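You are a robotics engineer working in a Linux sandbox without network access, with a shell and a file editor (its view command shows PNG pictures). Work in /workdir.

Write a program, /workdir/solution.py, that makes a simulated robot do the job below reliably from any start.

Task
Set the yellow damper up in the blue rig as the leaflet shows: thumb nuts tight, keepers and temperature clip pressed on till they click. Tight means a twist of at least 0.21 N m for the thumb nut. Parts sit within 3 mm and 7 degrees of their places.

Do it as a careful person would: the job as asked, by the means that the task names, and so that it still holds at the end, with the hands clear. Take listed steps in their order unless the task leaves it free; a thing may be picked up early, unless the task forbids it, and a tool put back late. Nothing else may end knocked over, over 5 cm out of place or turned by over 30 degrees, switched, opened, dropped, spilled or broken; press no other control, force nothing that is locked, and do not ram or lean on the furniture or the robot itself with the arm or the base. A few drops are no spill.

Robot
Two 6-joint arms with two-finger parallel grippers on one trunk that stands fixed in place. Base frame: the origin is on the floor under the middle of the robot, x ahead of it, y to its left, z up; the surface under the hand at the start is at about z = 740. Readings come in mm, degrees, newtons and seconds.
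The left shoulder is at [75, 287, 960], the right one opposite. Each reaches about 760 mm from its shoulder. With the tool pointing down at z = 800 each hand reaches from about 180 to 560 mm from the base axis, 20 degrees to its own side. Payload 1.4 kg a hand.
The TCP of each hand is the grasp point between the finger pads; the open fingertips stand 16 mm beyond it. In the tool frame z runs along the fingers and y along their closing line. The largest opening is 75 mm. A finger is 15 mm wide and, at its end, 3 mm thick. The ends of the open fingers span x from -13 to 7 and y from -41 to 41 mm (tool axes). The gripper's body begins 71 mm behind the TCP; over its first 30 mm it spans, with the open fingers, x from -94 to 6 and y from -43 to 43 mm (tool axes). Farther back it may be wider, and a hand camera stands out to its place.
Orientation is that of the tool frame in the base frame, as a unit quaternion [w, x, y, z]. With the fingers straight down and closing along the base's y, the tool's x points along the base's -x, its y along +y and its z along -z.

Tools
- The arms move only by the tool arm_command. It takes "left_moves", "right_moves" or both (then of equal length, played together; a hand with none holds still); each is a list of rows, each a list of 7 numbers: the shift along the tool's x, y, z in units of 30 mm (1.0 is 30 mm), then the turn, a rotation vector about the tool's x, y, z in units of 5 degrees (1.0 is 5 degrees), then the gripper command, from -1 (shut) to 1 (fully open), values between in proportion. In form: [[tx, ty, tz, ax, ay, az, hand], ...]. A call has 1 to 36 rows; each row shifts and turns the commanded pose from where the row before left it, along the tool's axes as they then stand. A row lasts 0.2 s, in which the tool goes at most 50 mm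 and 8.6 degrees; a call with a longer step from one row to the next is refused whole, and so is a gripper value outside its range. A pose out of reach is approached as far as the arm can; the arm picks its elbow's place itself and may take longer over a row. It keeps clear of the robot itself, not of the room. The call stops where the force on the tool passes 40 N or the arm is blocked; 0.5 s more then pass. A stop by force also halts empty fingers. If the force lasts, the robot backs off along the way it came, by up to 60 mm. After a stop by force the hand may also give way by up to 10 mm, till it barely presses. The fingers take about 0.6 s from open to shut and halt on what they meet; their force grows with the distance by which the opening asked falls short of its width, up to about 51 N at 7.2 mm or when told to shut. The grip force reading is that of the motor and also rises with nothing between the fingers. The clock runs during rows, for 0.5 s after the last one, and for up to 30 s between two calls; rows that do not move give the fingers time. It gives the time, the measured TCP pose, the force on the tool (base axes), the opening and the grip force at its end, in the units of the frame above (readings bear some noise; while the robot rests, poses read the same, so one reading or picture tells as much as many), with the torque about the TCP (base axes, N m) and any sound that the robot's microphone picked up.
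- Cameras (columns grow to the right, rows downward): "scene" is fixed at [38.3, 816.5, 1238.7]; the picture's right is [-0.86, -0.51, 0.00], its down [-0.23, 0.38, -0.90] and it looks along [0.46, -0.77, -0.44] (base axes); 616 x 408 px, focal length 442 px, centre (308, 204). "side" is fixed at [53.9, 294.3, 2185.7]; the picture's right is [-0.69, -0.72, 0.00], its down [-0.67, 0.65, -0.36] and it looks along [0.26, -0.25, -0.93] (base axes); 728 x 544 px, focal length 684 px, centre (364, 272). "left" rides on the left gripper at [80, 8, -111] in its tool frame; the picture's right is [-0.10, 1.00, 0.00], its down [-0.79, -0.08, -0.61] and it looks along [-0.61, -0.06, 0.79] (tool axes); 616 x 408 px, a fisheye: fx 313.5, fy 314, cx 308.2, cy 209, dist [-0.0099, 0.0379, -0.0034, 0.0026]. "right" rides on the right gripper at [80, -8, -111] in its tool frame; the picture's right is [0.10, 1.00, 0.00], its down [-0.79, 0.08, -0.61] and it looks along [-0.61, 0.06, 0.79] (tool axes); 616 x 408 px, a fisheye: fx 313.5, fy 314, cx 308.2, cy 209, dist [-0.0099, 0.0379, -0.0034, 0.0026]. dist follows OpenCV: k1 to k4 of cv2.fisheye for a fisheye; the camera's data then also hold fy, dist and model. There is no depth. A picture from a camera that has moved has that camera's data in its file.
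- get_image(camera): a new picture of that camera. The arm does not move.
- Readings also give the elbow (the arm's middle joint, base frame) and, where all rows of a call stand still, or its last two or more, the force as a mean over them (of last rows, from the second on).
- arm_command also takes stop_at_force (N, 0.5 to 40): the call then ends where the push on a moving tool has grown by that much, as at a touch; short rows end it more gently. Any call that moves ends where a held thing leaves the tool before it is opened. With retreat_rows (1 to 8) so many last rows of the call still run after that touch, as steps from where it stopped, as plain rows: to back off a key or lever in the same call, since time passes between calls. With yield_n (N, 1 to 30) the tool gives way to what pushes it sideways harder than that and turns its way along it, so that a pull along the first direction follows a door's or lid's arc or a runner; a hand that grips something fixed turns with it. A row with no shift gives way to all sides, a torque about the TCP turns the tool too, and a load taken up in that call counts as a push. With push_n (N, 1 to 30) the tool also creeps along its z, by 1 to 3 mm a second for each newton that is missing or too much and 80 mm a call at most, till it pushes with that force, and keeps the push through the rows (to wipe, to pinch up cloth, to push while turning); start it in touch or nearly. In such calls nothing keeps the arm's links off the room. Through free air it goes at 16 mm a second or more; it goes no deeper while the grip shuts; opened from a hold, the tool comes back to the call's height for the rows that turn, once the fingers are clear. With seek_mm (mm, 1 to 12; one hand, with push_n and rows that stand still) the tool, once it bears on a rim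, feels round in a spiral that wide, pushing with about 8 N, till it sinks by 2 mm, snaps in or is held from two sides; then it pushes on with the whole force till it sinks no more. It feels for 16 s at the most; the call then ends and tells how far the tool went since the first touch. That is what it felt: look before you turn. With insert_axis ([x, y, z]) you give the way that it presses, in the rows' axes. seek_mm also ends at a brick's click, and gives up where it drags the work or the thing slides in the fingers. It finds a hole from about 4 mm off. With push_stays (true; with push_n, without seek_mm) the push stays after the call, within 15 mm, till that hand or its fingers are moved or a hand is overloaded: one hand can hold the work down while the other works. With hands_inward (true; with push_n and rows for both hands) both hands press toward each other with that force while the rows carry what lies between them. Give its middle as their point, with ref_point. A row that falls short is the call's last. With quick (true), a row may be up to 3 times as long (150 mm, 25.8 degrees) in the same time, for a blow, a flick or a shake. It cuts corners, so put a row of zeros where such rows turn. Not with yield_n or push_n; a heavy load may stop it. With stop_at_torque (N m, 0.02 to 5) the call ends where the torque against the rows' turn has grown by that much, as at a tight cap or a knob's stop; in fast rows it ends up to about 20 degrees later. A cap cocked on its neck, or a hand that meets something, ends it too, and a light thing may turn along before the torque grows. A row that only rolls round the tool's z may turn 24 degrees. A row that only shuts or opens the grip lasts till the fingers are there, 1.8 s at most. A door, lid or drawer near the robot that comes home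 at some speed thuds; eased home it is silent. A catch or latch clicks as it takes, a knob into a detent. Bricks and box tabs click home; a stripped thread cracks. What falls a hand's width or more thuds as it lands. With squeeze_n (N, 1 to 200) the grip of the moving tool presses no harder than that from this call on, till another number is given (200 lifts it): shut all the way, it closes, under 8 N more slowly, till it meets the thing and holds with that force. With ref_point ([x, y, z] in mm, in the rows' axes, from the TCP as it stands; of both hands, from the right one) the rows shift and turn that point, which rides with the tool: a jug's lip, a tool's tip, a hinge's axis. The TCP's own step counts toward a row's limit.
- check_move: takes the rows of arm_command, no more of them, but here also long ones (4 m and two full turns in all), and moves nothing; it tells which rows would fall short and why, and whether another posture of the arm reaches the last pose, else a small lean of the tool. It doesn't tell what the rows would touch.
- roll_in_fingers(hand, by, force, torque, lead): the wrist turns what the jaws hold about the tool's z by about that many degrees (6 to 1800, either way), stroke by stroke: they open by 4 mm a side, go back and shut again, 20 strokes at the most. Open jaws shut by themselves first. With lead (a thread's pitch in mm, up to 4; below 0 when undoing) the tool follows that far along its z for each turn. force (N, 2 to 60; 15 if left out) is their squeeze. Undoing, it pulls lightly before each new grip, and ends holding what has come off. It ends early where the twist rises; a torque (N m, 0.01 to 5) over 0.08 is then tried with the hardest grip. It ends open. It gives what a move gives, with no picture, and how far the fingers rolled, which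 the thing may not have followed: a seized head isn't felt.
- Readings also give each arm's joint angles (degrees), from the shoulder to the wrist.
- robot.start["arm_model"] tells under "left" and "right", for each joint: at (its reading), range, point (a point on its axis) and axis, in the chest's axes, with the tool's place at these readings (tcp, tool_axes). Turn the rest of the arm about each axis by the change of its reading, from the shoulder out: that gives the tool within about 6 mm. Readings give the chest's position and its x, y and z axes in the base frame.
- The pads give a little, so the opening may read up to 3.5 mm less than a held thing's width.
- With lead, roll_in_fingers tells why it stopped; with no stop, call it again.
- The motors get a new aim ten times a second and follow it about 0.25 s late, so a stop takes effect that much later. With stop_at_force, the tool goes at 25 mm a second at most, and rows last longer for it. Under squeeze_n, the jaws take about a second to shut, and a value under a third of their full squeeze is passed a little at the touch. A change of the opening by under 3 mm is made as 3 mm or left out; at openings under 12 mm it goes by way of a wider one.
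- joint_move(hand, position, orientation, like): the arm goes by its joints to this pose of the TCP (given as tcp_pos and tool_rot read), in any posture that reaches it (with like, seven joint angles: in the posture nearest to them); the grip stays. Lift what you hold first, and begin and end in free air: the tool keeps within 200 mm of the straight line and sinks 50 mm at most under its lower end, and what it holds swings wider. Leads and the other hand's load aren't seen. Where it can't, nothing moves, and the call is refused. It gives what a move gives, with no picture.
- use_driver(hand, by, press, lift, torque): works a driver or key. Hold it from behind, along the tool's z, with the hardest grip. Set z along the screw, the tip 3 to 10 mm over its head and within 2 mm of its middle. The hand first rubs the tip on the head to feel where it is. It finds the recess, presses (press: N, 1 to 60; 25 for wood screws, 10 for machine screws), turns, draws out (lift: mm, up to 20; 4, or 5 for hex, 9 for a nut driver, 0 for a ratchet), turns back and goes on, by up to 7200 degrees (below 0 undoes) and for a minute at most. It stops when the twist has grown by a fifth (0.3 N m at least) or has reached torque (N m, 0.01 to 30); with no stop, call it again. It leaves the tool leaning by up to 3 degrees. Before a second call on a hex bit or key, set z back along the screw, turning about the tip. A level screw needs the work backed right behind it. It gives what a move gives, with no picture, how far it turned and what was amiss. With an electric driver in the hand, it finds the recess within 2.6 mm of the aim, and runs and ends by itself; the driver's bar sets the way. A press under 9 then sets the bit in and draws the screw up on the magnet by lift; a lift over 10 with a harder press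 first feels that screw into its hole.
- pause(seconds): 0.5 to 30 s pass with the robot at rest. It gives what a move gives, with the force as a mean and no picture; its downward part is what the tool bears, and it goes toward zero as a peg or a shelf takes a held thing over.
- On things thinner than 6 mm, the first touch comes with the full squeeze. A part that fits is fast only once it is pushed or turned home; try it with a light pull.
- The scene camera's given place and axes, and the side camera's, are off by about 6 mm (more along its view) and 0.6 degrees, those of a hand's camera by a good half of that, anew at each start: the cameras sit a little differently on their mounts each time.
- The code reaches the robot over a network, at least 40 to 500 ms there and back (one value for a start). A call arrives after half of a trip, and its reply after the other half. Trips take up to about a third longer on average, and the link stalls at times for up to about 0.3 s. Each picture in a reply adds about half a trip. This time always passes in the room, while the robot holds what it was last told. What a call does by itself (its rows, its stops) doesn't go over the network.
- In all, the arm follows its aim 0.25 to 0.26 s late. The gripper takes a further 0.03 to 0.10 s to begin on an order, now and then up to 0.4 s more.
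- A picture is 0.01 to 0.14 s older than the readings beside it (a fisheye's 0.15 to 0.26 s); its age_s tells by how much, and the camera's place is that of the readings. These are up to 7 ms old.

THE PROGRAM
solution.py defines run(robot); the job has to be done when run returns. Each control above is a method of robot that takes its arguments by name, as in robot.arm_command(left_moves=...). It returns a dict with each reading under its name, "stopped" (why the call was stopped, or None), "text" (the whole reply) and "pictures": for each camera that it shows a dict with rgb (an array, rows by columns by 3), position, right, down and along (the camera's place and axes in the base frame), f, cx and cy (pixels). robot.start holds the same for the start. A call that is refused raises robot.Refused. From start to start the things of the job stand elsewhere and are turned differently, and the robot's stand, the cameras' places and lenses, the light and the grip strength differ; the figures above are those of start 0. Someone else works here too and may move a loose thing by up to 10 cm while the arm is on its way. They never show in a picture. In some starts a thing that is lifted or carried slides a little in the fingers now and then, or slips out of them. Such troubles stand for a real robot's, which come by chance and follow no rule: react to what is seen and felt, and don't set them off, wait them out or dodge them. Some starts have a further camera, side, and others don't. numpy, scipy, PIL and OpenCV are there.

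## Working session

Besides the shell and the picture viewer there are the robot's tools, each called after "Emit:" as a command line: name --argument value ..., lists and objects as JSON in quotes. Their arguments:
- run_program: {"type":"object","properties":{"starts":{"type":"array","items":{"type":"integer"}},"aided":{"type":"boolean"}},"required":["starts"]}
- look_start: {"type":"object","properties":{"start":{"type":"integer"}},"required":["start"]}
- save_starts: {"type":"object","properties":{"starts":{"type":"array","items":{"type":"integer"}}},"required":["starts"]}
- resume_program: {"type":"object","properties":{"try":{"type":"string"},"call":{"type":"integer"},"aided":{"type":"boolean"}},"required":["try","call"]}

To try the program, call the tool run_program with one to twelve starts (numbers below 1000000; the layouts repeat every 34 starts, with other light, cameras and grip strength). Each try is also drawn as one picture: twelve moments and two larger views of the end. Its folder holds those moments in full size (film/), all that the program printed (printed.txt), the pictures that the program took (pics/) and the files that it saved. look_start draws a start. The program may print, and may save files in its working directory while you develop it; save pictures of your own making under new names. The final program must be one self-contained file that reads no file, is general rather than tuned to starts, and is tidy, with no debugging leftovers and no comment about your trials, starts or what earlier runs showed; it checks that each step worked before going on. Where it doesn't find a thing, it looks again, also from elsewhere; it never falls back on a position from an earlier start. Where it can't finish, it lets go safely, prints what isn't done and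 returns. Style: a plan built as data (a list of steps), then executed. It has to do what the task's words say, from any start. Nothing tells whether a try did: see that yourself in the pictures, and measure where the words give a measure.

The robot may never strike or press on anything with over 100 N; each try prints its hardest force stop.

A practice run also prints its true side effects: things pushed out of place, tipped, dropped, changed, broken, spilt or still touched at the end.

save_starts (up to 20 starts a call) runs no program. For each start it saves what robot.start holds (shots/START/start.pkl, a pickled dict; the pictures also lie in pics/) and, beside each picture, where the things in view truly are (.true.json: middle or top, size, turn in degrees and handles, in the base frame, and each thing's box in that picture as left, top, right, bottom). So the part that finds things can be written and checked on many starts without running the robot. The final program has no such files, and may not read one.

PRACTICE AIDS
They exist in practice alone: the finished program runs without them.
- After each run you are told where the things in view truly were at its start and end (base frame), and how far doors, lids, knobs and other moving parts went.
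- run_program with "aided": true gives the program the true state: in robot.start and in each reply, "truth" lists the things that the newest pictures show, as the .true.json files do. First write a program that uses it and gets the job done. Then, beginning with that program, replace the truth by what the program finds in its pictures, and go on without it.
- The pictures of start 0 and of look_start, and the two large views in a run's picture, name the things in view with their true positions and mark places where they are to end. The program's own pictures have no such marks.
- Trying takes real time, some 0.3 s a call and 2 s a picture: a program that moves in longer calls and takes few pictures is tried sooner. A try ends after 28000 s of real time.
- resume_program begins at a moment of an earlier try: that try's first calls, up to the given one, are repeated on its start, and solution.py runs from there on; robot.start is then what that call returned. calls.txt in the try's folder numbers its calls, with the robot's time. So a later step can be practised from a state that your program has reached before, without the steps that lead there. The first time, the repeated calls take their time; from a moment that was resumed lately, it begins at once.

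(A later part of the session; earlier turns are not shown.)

View /workdir/v/a.png

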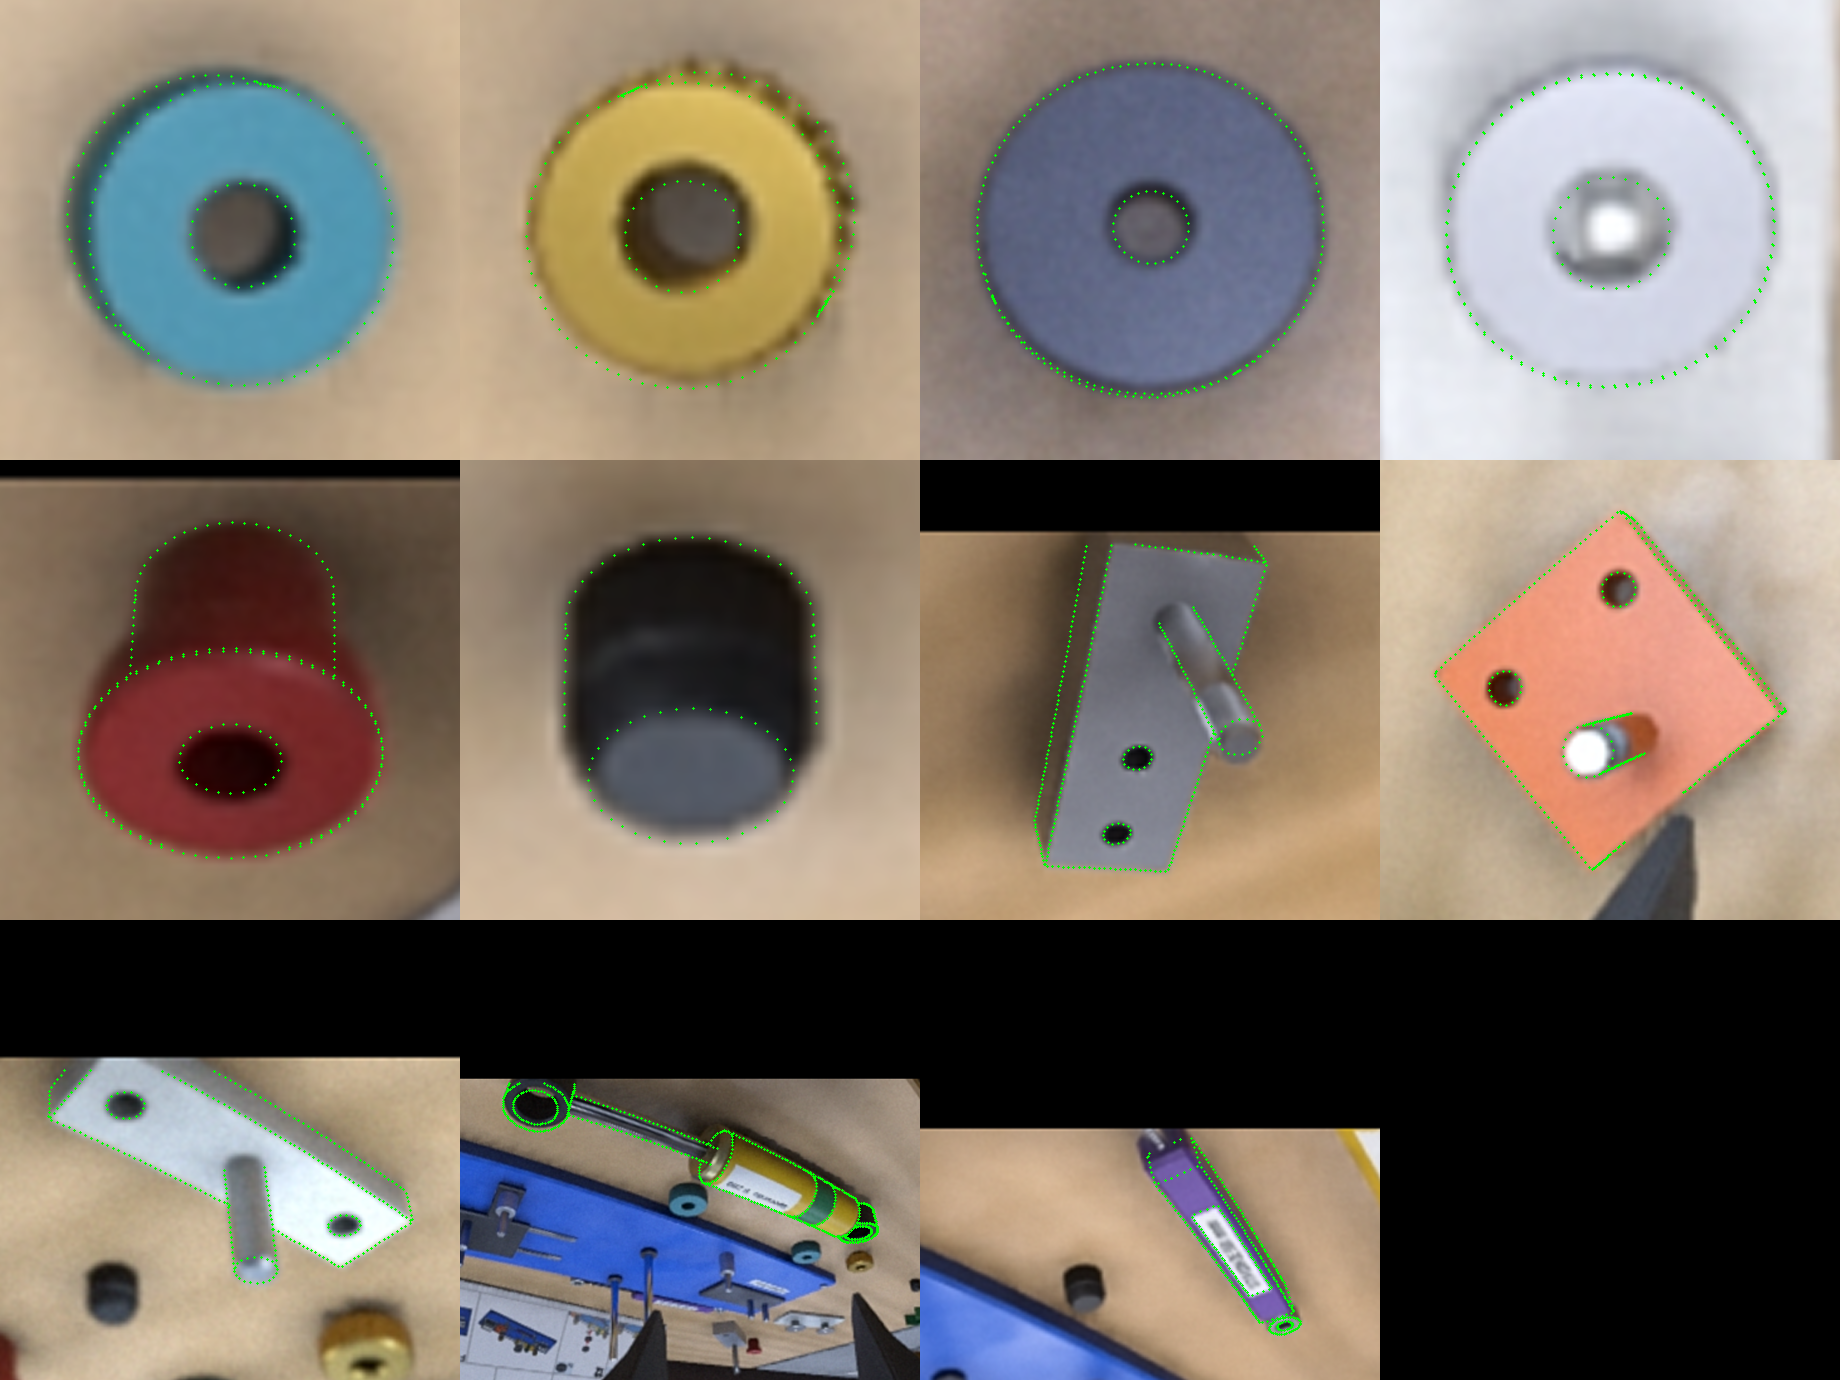

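```bash
cd /workdir && ls && wc -l src/*.py && cat build.sh
```

```text
__pycache__
ba.py
build.sh
c1.py
c1x.py
c2.py
c3.py
c4.py
c5.py
col.py
crop.py
dv.py
f1.py
g1.py
g2.py
g3.py
g4.py
g5.py
g6.py
g7.py
k0.py
k1.py
kin.py
l1.py
lib_cam.py
m1.py
m2.py
off.py
opt_look.py
p1.py
pics
runs
shots
sol.py
solution.py
src
start0
t0.py
v
   78 src/a_geom.py
   93 src/b_arm.py
  110 src/c_shape.py
   54 src/d_models.py
  139 src/e_view.py
  110 src/f_hand.py
  118 src/g_calibrate.py
  702 total
#!/bin/bash
cd /workdir; cat src/[a-y]_*.py > sol.py
```

```bash
cd /workdir && cat src/a_geom.py src/b_arm.py src/c_shape.py src/d_models.py
```

```text
import copy
import itertools
from dataclasses import dataclass, field

import cv2
import numpy as np
from scipy import ndimage
from scipy.optimize import least_squares
from scipy.spatial.transform import Rotation

# ---------------------------------------------------------------- geometry (mm, degrees)

X, Y, Z = np.eye(3)


def turn(axis, degrees):
    """Rotation matrix about a unit axis."""
    return cv2.Rodrigues(np.radians(degrees) * np.asarray(axis, float))[0]


def frame(position=(0, 0, 0), rotation=None):
    """A 4 x 4 pose."""
    pose = np.eye(4)
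    pose[:3, 3] = position
    if rotation is not None:
        pose[:3, :3] = rotation
    return pose


def flat(x, y, z, yaw=0.0):
    """An upright pose."""
    return frame((x, y, z), turn(Z, yaw))


def inverse(pose):
    return frame(-pose[:3, :3].T @ pose[:3, 3], pose[:3, :3].T)


def apply(pose, points):
    return np.asarray(points, float) @ pose[:3, :3].T + pose[:3, 3]


def shifted(pose, shift):
    return frame(pose[:3, 3] + shift, pose[:3, :3])


def nudged(pose, step, about=None):
    """The pose moved by step = (shift, rotation vector), turning about a point."""
    about = pose[:3, 3] if about is None else about
    rotation = turn(step[3:], 1.0)
    return frame(rotation @ (pose[:3, 3] - about) + about + step[:3], rotation @ pose[:3, :3])


def rotation_vector(rotation):
    return np.degrees(Rotation.from_matrix(rotation).as_rotvec())


def difference(pose, origin):
    """The step that nudges origin onto pose."""
    return np.r_[pose[:3, 3] - origin[:3, 3], rotation_vector(pose[:3, :3] @ origin[:3, :3].T)]


def yaw_of(pose):
    return np.degrees(np.arctan2(pose[1, 0] - pose[0, 1], pose[0, 0] + pose[1, 1]))


def tilt_of(pose):
    return np.degrees(np.arccos(np.clip(pose[2, 2], -1, 1)))


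def wrap(degrees, period=360.0):
    return (degrees + period / 2) % period - period / 2


def norm(vector):
    return np.linalg.norm(vector, axis=-1)


# ---------------------------------------------------------------- arm kinematics

SIDES = {"left": 1.0, "right": -1.0}
LOWEST = np.array([-148.0, -88.0, 13.8, -88.0, 2.0, -118.0])
HIGHEST = np.array([173.0, 118.0, 175.0, 88.0, 178.0, 118.0])
UPPER_ARM, FOREARM, FOREARM_BEND, WRIST_LINK = 264.0, np.hypot(245, 60), np.arctan2(60, 245), 74.0
WRIST_IN_TOOL = np.array([-44.0, 0.0, -166.3])


def dot(first, second):
    return (first * second).sum(-1, keepdims=True)


def shoulder(side):
    return np.array([60.0, 300.0 * side, 960.0])


def skeleton(side, joints):
    """For joint angles (..., 6): the tool's poses, a point on each joint's axis, and those axes."""
    q1, q2, q3, q4, q5, q6 = np.moveaxis(np.radians(joints)[..., None], -2, 0)
    out = X * np.cos(q1) - side * Y * np.sin(q1)
    across = np.cross(Z, out)

    def raised(angle):
        return out * np.sin(angle) + Z * np.cos(angle)

    base = shoulder(side) + 20 * out
    elbow = base + UPPER_ARM * raised(q2)
    cuff = elbow + FOREARM * raised(q2 + q3 - FOREARM_BEND)
    link, back = raised(q2 + q3 + q4), raised(q2 + q3 + q4 + np.pi / 2)
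    wrist = cuff + WRIST_LINK * link
    z = link * np.sin(q5) - side * across * np.cos(q5)
    x = back * np.cos(q6) - side * np.cross(z, back) * np.sin(q6)
    poses = np.zeros(x.shape[:-1] + (4, 4))
    poses[..., :3, :] = np.stack([x, np.cross(z, x), z, wrist - WRIST_IN_TOOL[0] * x - WRIST_IN_TOOL[2] * z], -1)
    poses[..., 3, 3] = 1
    return (poses, np.stack([base - 20 * out, base, elbow, cuff, wrist, wrist], -2),
            np.stack([0 * out - side * Z, across, across, across, -side * back, -side * z], -2))


def forward(side, joints):
    return skeleton(side, joints)[0]


def backward(side, poses):
    """Joint angles for tool poses (..., 4, 4). Out of reach, the elbow comes out overstretched."""
    x, z = poses[..., :3, 0], poses[..., :3, 2]
    reach = poses[..., :3, 3] + WRIST_IN_TOOL[0] * x + WRIST_IN_TOOL[2] * z - shoulder(side)
    radius = norm(reach[..., :2])[..., None]
    out = reach * (1, 1, 0) / radius
    pitch = np.arctan2(dot(z, out), z[..., 2:]) % (2 * np.pi)
    q5 = np.arccos(np.clip(-side * dot(z, np.cross(Z, out)), -1, 1))
    far, high = radius - 20 - WRIST_LINK * np.sin(pitch), reach[..., 2:] - WRIST_LINK * np.cos(pitch)
    cosine = (far ** 2 + high ** 2 - UPPER_ARM ** 2 - FOREARM ** 2) / (2 * UPPER_ARM * FOREARM)
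    bend = np.arccos(np.clip(cosine, -1, 1)) - np.maximum(cosine - 1, 0)
    q2 = np.arctan2(far, high) - np.arctan2(FOREARM * np.sin(bend), UPPER_ARM + FOREARM * np.cos(bend))
    q3 = bend + FOREARM_BEND
    back = out * np.cos(pitch) - Z * np.sin(pitch)
    q6 = -side * np.arctan2(dot(np.cross(back, x), z), dot(back, x))
    q1 = -side * np.arctan2(out[..., 1:2], out[..., :1])
    return np.degrees(np.concatenate([q1, q2, q3, pitch - q2 - q3, q5, q6], -1))


def slack(joints):
    """Degrees to the nearest joint limit; the elbow counts half, as it is stiffest near straight."""
    room = np.minimum(joints - LOWEST, HIGHEST - joints)
    room[..., 2] = np.minimum((joints[..., 2] - LOWEST[2] - 8) / 2, HIGHEST[2] - joints[..., 2])
    return room.min(-1)


def gravity_torques(side, joints):
    """About what each joint bears of the arm's own weight (N m)."""
    poses, points, axes = skeleton(side, joints)
    centres = [(points[..., j, :] + points[..., j + 1, :]) / 2 for j in (1, 2, 3)]
    centres += [points[..., 4, :] + along * poses[..., :3, 2] for along in (20, 80)]
    torques = np.zeros(np.shape(joints))
    for last, (mass, centre) in enumerate(zip((1.4, 1.0, 0.45, 0.4, 0.7), centres), 2):
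        moments = np.cross(centre[..., None, :] - points, -9.81e-3 * mass * Z)
        torques[..., :last] += dot(moments, axes)[..., :last, 0]
    return torques


def pointing(yaw=0.0, pitch=0.0):
    """Tool rotation: fingers down, then swung by pitch toward the heading yaw."""
    return turn(Z, yaw) @ turn(Y, -pitch) @ np.diag([-1.0, 1.0, -1.0])


def heading(side, position):
    """The direction from the shoulder to a place."""
    offset = np.asarray(position)[:2] - shoulder(side)[:2]
    return np.degrees(np.arctan2(offset[1], offset[0]))


# ---------------------------------------------------------------- shapes

class Shape:
    """Boxes and cylinders, with the edges of them that show in a picture."""

    def __init__(self, spacing=2.0):
        self.spacing = spacing
        self.boxes, self.cylinders, self.outlines = [], [], []
        self.points, self.tangents = np.zeros((0, 3)), np.zeros((0, 3))

    def _add(self, points, tangents):
        self.points = np.vstack([self.points, points])
        self.tangents = np.vstack([self.tangents, np.broadcast_to(tangents, points.shape)])
        return self

    def _along(self, length):
        count = max(2, int(length / self.spacing))
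        return (np.arange(count) + 0.5) / count

    def line(self, start, end):
        start, span = np.array(start, float), np.subtract(end, start)
        return self._add(start + self._along(norm(span))[:, None] * span, span / norm(span))

    def path(self, corners):
        for start, end in zip(corners, corners[1:]):
            self.line(start, end)
        return self

    def rectangle(self, xs, ys, z):
        return self.path([(xs[i], ys[j], z) for i, j in ((0, 0), (1, 0), (1, 1), (0, 1), (0, 0))])

    def circle(self, centre, radius, axis=2):
        angles = 2 * np.pi * self._along(max(2 * np.pi * radius, 12 * self.spacing))[:, None]
        u, v = np.eye(3)[(axis + 1) % 3], np.eye(3)[(axis + 2) % 3]
        return self._add(centre + radius * (u * np.cos(angles) + v * np.sin(angles)),
                         v * np.cos(angles) - u * np.sin(angles))

    def box(self, xs, ys, zs, edges="top sides"):
        self.boxes.append(np.array([xs, ys, zs], float).T)
        if "top" in edges:
            self.rectangle(xs, ys, zs[1])
        if "foot" in edges:
            self.rectangle(xs, ys, zs[0])
        if "sides" in edges:
            for x, y in itertools.product(xs, ys):
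                self.line((x, y, zs[0]), (x, y, zs[1]))
        return self

    def cylinder(self, centre, radius, span, edges="top sides", axis=2):
        """centre: the two coordinates across the axis; span: the two ends along it."""
        foot, top = (np.insert(np.array(centre, float), axis, end) for end in span)
        self.cylinders.append((foot, radius, span[1] - span[0], axis))
        if "top" in edges:
            self.circle(top, radius, axis)
        if "foot" in edges:
            self.circle(foot, radius, axis)
        if "sides" in edges:
            self.outlines.append((foot + self._along(span[1] - span[0])[:, None] * (top - foot),
                                  radius, np.eye(3)[axis]))
        return self

    def edges(self, eye):
        """Points and tangents of all edges, with the cylinders' outlines as seen from eye."""
        points, tangents = [self.points], [self.tangents]
        for spine, radius, axis in self.outlines:
            toward = eye - spine[0]
            toward = toward - (toward @ axis) * axis
            distance = norm(toward)
            if distance > 1.5 * radius:
                cosine = radius / distance
                across = np.cross(axis, toward) * np.sqrt(1 - cosine ** 2)
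                for side in (1, -1):
                    points.append(spine + (toward * cosine + side * across) * cosine)
                    tangents.append(np.broadcast_to(axis, spine.shape))
        return np.vstack(points), np.vstack(tangents)

    def hides(self, eye, points, grow=-0.25):
        """Which of the points lie behind the solids, grown by a margin, as seen from eye."""
        rays = points - eye
        rays = np.where(np.abs(rays) < 1e-9, 1e-9, rays)
        hidden = np.zeros(len(points), bool)
        for low, high in self.boxes:
            first, second = (low - grow - eye) / rays, (high + grow - eye) / rays
            enter, leave = np.minimum(first, second).max(1), np.maximum(first, second).min(1)
            hidden |= (enter < leave) & (enter < 1) & (leave > 0)
        for foot, radius, length, axis in self.cylinders:
            across = [(axis + 1) % 3, (axis + 2) % 3]
            start, step = (eye - foot)[across], rays[:, across]
            a, b = (step * step).sum(1), step @ start
            root = np.sqrt(np.maximum(b * b - a * (start @ start - (radius + grow) ** 2), 0))
            first = (foot[axis] - grow - eye[axis]) / rays[:, axis]
            second = (foot[axis] + length + grow - eye[axis]) / rays[:, axis]
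            enter = np.maximum(np.minimum(first, second), (-b - root) / a)
            leave = np.minimum(np.maximum(first, second), (-b + root) / a)
            hidden |= (enter < leave) & (enter < 1) & (leave > 0)
        return hidden

    def distance(self, points):
        """How far each point is from the solids (negative inside)."""
        nearest = np.full(points.shape[:-1], np.inf)
        gaps = [np.maximum(low - points, points - high) for low, high in self.boxes]
        for foot, radius, length, axis in self.cylinders:
            offset = points - foot
            gaps.append(np.stack([norm(np.delete(offset, axis, -1)) - radius,
                                  np.abs(offset[..., axis] - length / 2) - length / 2], -1))
        for gap in gaps:
            nearest = np.minimum(nearest, norm(np.maximum(gap, 0)) + np.minimum(gap.max(-1), 0))
        return nearest


# ---------------------------------------------------------------- the rig and the hand

TABLE = 740.0
PLATE = np.array([[-88.0, 58.0], [-243.0, 247.4]])
FULL_OPENING = 75.0


def rig_shape():
    """The rig; x = 0 is the damper's axis and z = 0 the table."""
    rig = Shape(2.5).box(*PLATE, (0, 10), "top foot")
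    rig.box((-22.4, 22.4), (125.7, 230.4), (10, 16), "top")
    rig.box((-31.4, 31.4), (-150.2, -81.7), (10, 16.3), "top")
    rig.box((-75.3, -31), (-118.1, -97.7), (10, 16.3), "")
    rig.path([(-33, -118.1, 16.4), (-75.3, -118.1, 16.4), (-75.3, -97.7, 16.4), (-33, -97.7, 16.4)])
    rig.box((-28, 28), (-243, -163), (10, 59.5), "")
    rig.rectangle((-40.1, -27.6), (156.8, 217.3), 12.3).rectangle((-15.3, 15.3), (-233.1, -172.5), 60.4)
    rig.spacing = 1.2
    for x, y in itertools.product((-75.9, 46.3), (-230.9, 235.2)):
        rig.circle((x, y, 14.6), 4.1)
    for dowel in ((0, 214), (0, 188), (17, -131), (-17, -131)):
        rig.cylinder(dowel, 3.7, (16, 39.3), "top")
    for post in ((34, 27), (-34, 27)):
        rig.cylinder(post, 3.8, (16, 98.6), "top").cylinder(post, 8.1, (10, 16), "top")
    for stud in ((-66, 92), (-66, -108)):
        rig.cylinder(stud, 6.7, (10, 31), "top").cylinder(stud, 2.3, (31, 48.3), "top")
    return rig


def finger_outlines():
    """The open fingers' outlines as their camera sees them, in the tool frame."""
    fingers = Shape(1.5)
    for side in (-1, 1):
        for outline in ([(-7.2, 0.5, 14), (-14.7, 0.5, 7), (-42.2, 0.5, -35)],
                        [(6, 3.7, 11), (7.6, 6.8, -13.5), (7.4, 20.2, -45)]):
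            fingers.path([(x, side * (FULL_OPENING / 2 + y), z) for x, y, z in outline])
    fingers.spacing = 0.25
    for side in (-1, 1):
        fingers.line((4, side * 38.0, 18.7), (4, side * 40.0, 18.7))
    return fingers


def finger_pieces(opening):
    """Corners of the convex pieces of the fingers and of their rack, in the tool frame."""
    levels = [(17, -8, 6, 3.5), (-13.5, -28, 8, 7), (-62, -60, 10, 27)]  # z, back, front, thickness
    pieces = [np.array([(x, side * (opening / 2 + y), z) for z, back, front, thickness in pair
                        for x in (back, front) for y in (0, thickness)])
              for pair in zip(levels, levels[1:]) for side in (-1, 1)]
    return pieces + [np.array(list(itertools.product((-60, 10), (y, y + 25), (-56, -100))), float)
                     for y in np.arange(-62.5, 60, 25)]


RIG = rig_shape()
```

```bash
cd /workdir && cat src/e_view.py src/f_hand.py
```

```text
# ---------------------------------------------------------------- pictures and edge fitting

TONES = np.array([[0.25, 1, 0.5], [0.5, -1, 0.5], [0.25, 0, -1]], np.float32)  # light, red, yellow


def given_camera_pose(picture):
    axes = np.array([picture["right"], picture["down"], picture["along"]], float).T
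    return frame(picture["position"], Rotation.from_matrix(axes).as_matrix())


def sample(image, pixels, how=cv2.INTER_LINEAR):
    return cv2.remap(image, pixels.astype(np.float32), None, how)


class View:
    """A picture of a hand camera; pose is the camera's (x right, y down, z along)."""

    def __init__(self, picture, pose):
        self.pose = pose
        self.rgb = np.ascontiguousarray(picture["rgb"], np.uint8)
        self.focal = np.array([picture["f"], picture.get("fy", picture["f"])])
        self.centre = np.array([picture["cx"], picture["cy"]])
        self.lens = np.r_[np.asarray(picture["dist"], float)[::-1], 1.0]
        self.free = np.zeros(self.rgb.shape[:2], np.uint8)
        self.free[4:-4, 4:-4] = 1

    def project(self, points):
        local = (points - self.pose[:3, 3]) @ self.pose[:3, :3]
        radius = np.maximum(norm(local[..., :2]), 1e-9)
        angle = np.arctan2(radius, local[..., 2])
        bent = angle * np.polyval(self.lens, np.minimum(angle, 1.5) ** 2)
        return self.centre + self.focal * local[..., :2] * (bent / radius)[..., None]

    def rays(self, pixels):
        """The pixels' directions in the camera's axes."""
        offset = (np.asarray(pixels, float) - self.centre) / self.focal
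        bent = np.maximum(norm(offset), 1e-9)
        angle = bent
        for _ in range(8):
            angle = bent / np.polyval(self.lens, angle ** 2)
        return np.concatenate([offset * (np.sin(angle) / bent)[..., None], np.cos(angle)[..., None]], -1)

    def blank_out(self, points, margin):
        """Marks what the points' hull covers as not showing the scene."""
        hull = cv2.convexHull(self.project(points).round().astype(np.int32))
        cv2.fillPoly(self.free, [hull], 0)
        cv2.polylines(self.free, [hull], True, 0, 2 * margin + 1)

    def sees(self, points):
        return sample(self.free, self.project(points)[None], cv2.INTER_NEAREST)[0] > 0

    def visible_edges(self, bodies, others=()):
        """Edge points and tangents of bodies = [(shape, pose)] that nothing hides."""
        eye = self.pose[:3, 3]
        found = [(shape.edges(apply(inverse(pose), eye)), pose) for shape, pose in bodies]
        points = np.vstack([apply(pose, edge[0]) for edge, pose in found])
        tangents = np.vstack([edge[1] @ pose[:3, :3].T for edge, pose in found])
        keep = self.sees(points)
        for group, grow in ((bodies, -0.25), (others, 1.5)):
            for shape, pose in group:
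                back = inverse(pose)
                keep[keep] = ~shape.hides(apply(back, eye), apply(back, points[keep]), grow)
        return points[keep], tangents[keep]

    def edge_profiles(self, points, tangents, reach):
        """For each edge point: its normal's gradient by the point's place, and the contrast
        at half-pixel steps along that normal."""
        pixels = self.project(points)
        slopes = np.stack([(self.project(points + 0.1 * axis) - pixels) / 0.1 for axis in np.eye(3)], -1)
        along = np.einsum("nij,nj->ni", slopes, tangents)
        along /= np.maximum(norm(along), 1e-9)[:, None]
        normals = along[:, ::-1] * (1, -1)
        steps = np.arange(-2 * reach - 4, 2 * reach + 5) / 2
        places = pixels[:, None] + steps[:, None] * normals[:, None]
        tones = sum(sample(self.rgb, places + side * along[:, None], cv2.INTER_CUBIC) @ TONES
                    for side in (-1.0, 0.0, 1.0)) / 3
        contrast = norm(tones[:, 3:] + tones[:, 2:-1] - tones[:, 1:-2] - tones[:, :-3]) / 2
        contrast = (contrast[:, 1:] + contrast[:, :-1]) / (2 * tones[..., 0].mean(1, keepdims=True) + 60)
        contrast *= sample(self.free, places[:, 2:-2], cv2.INTER_NEAREST)
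        return np.einsum("ni,nij->nj", normals, slopes), contrast


def on_level(eye, rays, z):
    """Where rays from eye meet the level z."""
    return eye + rays * ((z - eye[..., 2]) / np.minimum(rays[..., 2], -1e-3))[..., None]


def nearest_edges(contrast, expected, width):
    """For each profile the offset (pixels) of the likeliest edge about expected, and its strength."""
    left, middle, right = contrast[:, :-2], contrast[:, 1:-1], contrast[:, 2:]
    peaks = (middle > left) & (middle >= right) & (left > 0) & (right > 0)
    steps = (np.arange(middle.shape[1]) - middle.shape[1] // 2) / 2
    offsets = steps + (right - left) / np.maximum(2 * middle - left - right, 1e-6) / 4
    strength = peaks * middle ** 2 / (middle ** 2 + 0.12 ** 2)
    score = strength * np.sqrt(middle) * np.exp(-0.5 * ((steps - expected[:, None]) / width) ** 2)
    best = np.arange(len(score)), score.argmax(1)
    return np.where(peaks[best], offsets[best], 0), strength[best]


@dataclass
class Fit:
    step: np.ndarray         # how the bodies have to be nudged
    information: np.ndarray  # inverse covariance of that step, from the pictures alone
    support: float           # share of the visible edges that the pictures confirm
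    count: int               # number of visible edge points


def fit_edges(views, bodies, about, spread, others=(), reaches=(8, 4, 2, 2)):
    """Moves bodies = [(shape, pose)] as one, about a point, until their edges lie on those in
    the views. spread: standard deviations (or the covariance) of the six-part step."""
    spread = np.asarray(spread, float)
    prior = np.linalg.inv(spread if spread.ndim == 2 else np.diag(np.maximum(spread, 1e-3) ** 2))
    step, fit = np.zeros(6), Fit(np.zeros(6), np.zeros((6, 6)), 0.0, 0)
    for reach in reaches:
        moved = [(shape, nudged(pose, step, about)) for shape, pose in bodies]
        rows, contrasts = [], []
        for view in views:
            points, tangents = view.visible_edges(moved, others)
            if len(points):
                gradient, contrast = view.edge_profiles(points, tangents, reach)
                rows.append(np.c_[gradient, np.radians(np.cross(points - about - step[:3], gradient))])
                contrasts.append(contrast)
        if sum(map(len, rows)) < 8:
            return Fit(step, np.zeros((6, 6)), 0.0, 0)
        rows, contrast, change = np.vstack(rows), np.vstack(contrasts), np.zeros(6)
        for width in np.geomspace(reach, max(reach / 3, 0.8), 4):
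            offsets, strength = nearest_edges(contrast, rows @ change, width)
            for _ in range(2):
                miss = offsets - rows @ change
                weights = strength / (1 + (miss / width) ** 2) ** 2
                information = (rows.T * weights) @ rows / max(width, 1.5) ** 2
                pull = (rows.T * weights) @ offsets / max(width, 1.5) ** 2
                change = np.linalg.solve(information + prior, pull - prior @ step)
        step = difference(nudged(nudged(frame(about), step), change), frame(about))
        support = np.mean(strength / (1 + (offsets - rows @ change) ** 4))
        fit = Fit(step, information, float(support), len(rows))
    return fit


# ---------------------------------------------------------------- one hand

FRICTION = np.array([0.45, 1.3, 1.05, 0.75, 0.8, 0.65])  # how far each joint trails its command
PLAY = np.array([0.16, 0.07, 0.04, 0.07, 0.08, 0.07])    # how far each link trails its motor
MOST_ROWS = 36


class Hand:
    """An arm with its gripper and camera. Poses are true ones, as far as they are calibrated;
    joint angles are as the motors read them."""

    def __init__(self, robot, name):
        self.robot, self.name, self.side = robot, name, SIDES[name]
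        self.base, self.offsets, self.sag = frame(), np.zeros(6), np.zeros(6)
        self.joints = self.links = None
        self.take_readings(robot.start)
        camera = given_camera_pose(robot.start["pictures"][name])
        self.given_mount = inverse(forward(self.side, self.joints)) @ camera
        self.mount = self.given_mount
        self.aim, self.aim_is_known = self.joints, False
        self.opening = FULL_OPENING

    def take_readings(self, reply):
        w, x, y, z = reply[self.name + "_tool_rot"]
        pose = frame(reply[self.name + "_tcp_pos"], Rotation.from_quat([x, y, z, w]).as_matrix())
        self.take_pose(pose)
        self.force = np.array(reply[self.name + "_ft_force"], float)
        self.torque = np.array(reply[self.name + "_wrist_torque"], float)
        self.width = reply[self.name + "_grip_width"]
        self.reply = reply

    def take_pose(self, pose):
        self.joints = backward(self.side, pose)
        self.links = np.clip(self.joints if self.links is None else self.links, self.joints - PLAY, self.joints + PLAY)

    def pose_at(self, links):
        return self.base @ forward(self.side, links + self.offsets + self.sag * gravity_torques(self.side, links))

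    def joints_for(self, poses):
        joints = backward(self.side, inverse(self.base) @ poses) - self.offsets
        return joints - self.sag * gravity_torques(self.side, joints)

    @property
    def pose(self):
        return self.pose_at(self.links)

    def look(self):
        picture = self.robot.get_image(camera=self.name)["pictures"][self.name]
        self.take_pose(given_camera_pose(picture) @ inverse(self.given_mount))
        view = View(picture, self.pose @ self.mount)
        view.hand, view.links = self, self.links
        self.hide_fingers(view)
        return view

    def hide_fingers(self, view):
        view.free[4:-4, 4:-4] = 1
        for piece in finger_pieces(self.width):
            view.blank_out(apply(view.pose @ inverse(self.mount), piece), 2)

    def fix_aim(self):
        """Gives an absolute command, so that the relative rows start from a known one."""
        if not self.aim_is_known:
            pose = forward(self.side, self.joints)
            x, y, z, w = Rotation.from_matrix(pose[:3, :3]).as_quat()
            self.aim = self.joints
            self.take_readings(self.robot.joint_move(
                hand=self.name, position=pose[:3, 3].tolist(), orientation=[w, x, y, z],
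                like=np.insert(self.joints, 2, 0).tolist()))
            self.aim_is_known = True

    def command(self, aims, hold=0, **options):
        """Plays commanded joint angles, one set a row. Returns why it stopped early, or None."""
        aims = np.vstack([self.aim, *aims])
        aims = np.vstack([aims] + [aims[-1]] * hold)
        poses = forward(self.side, aims)
        steps = [difference(inverse(start) @ end, frame()) / np.repeat((30, 5), 3)
                 for start, end in zip(poses, poses[1:])]
        rows = [step.round(6).tolist() + [2 * self.opening / FULL_OPENING - 1] for step in steps]
        for first in range(0, len(rows), MOST_ROWS):
            moves = {self.name + "_moves": rows[first:first + MOST_ROWS]}
            self.take_readings(self.robot.arm_command(**moves, **options))
            if self.reply["stopped"]:
                self.aim, self.aim_is_known = self.joints, False
                return self.reply["stopped"]
        self.aim = aims[-1]
        return None

    def follow(self, path, hold=0, **options):
        """Moves through joint angles, one set a row, leading each joint by its friction."""
        lead, previous, aims = np.clip(self.aim - self.joints, -FRICTION, FRICTION), self.joints, []
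        for joints in path:
            lead = np.clip(lead + 4 * (joints - previous), -FRICTION, FRICTION)
            aims.append(np.clip(joints + lead, LOWEST + 1, HIGHEST - 1))
            previous = joints
        return self.command(aims, hold, **options)

    def swing(self, joints, hold=0):
        """Goes to joint angles, all joints in step."""
        return self.follow(joint_path(self.side, self.joints, joints), hold)


def joint_path(side, start, end, stride=28.0, twist=5.0):
    """Evenly spaced joint angles from start to end, slower at both ends."""
    poses = forward(side, np.linspace(start, end, 9))
    steps = np.array([difference(*pair) for pair in zip(poses[1:], poses)])
    count = int(np.ceil(8 * max(norm(steps[:, :3]).max() / stride, norm(steps[:, 3:]).max() / twist)))
    pace = np.r_[0.3, 0.7, np.ones(max(count - 1, 0)), 0.7, 0.3]
    return start + (np.cumsum(pace) / pace.sum())[:, None] * (end - start)
```

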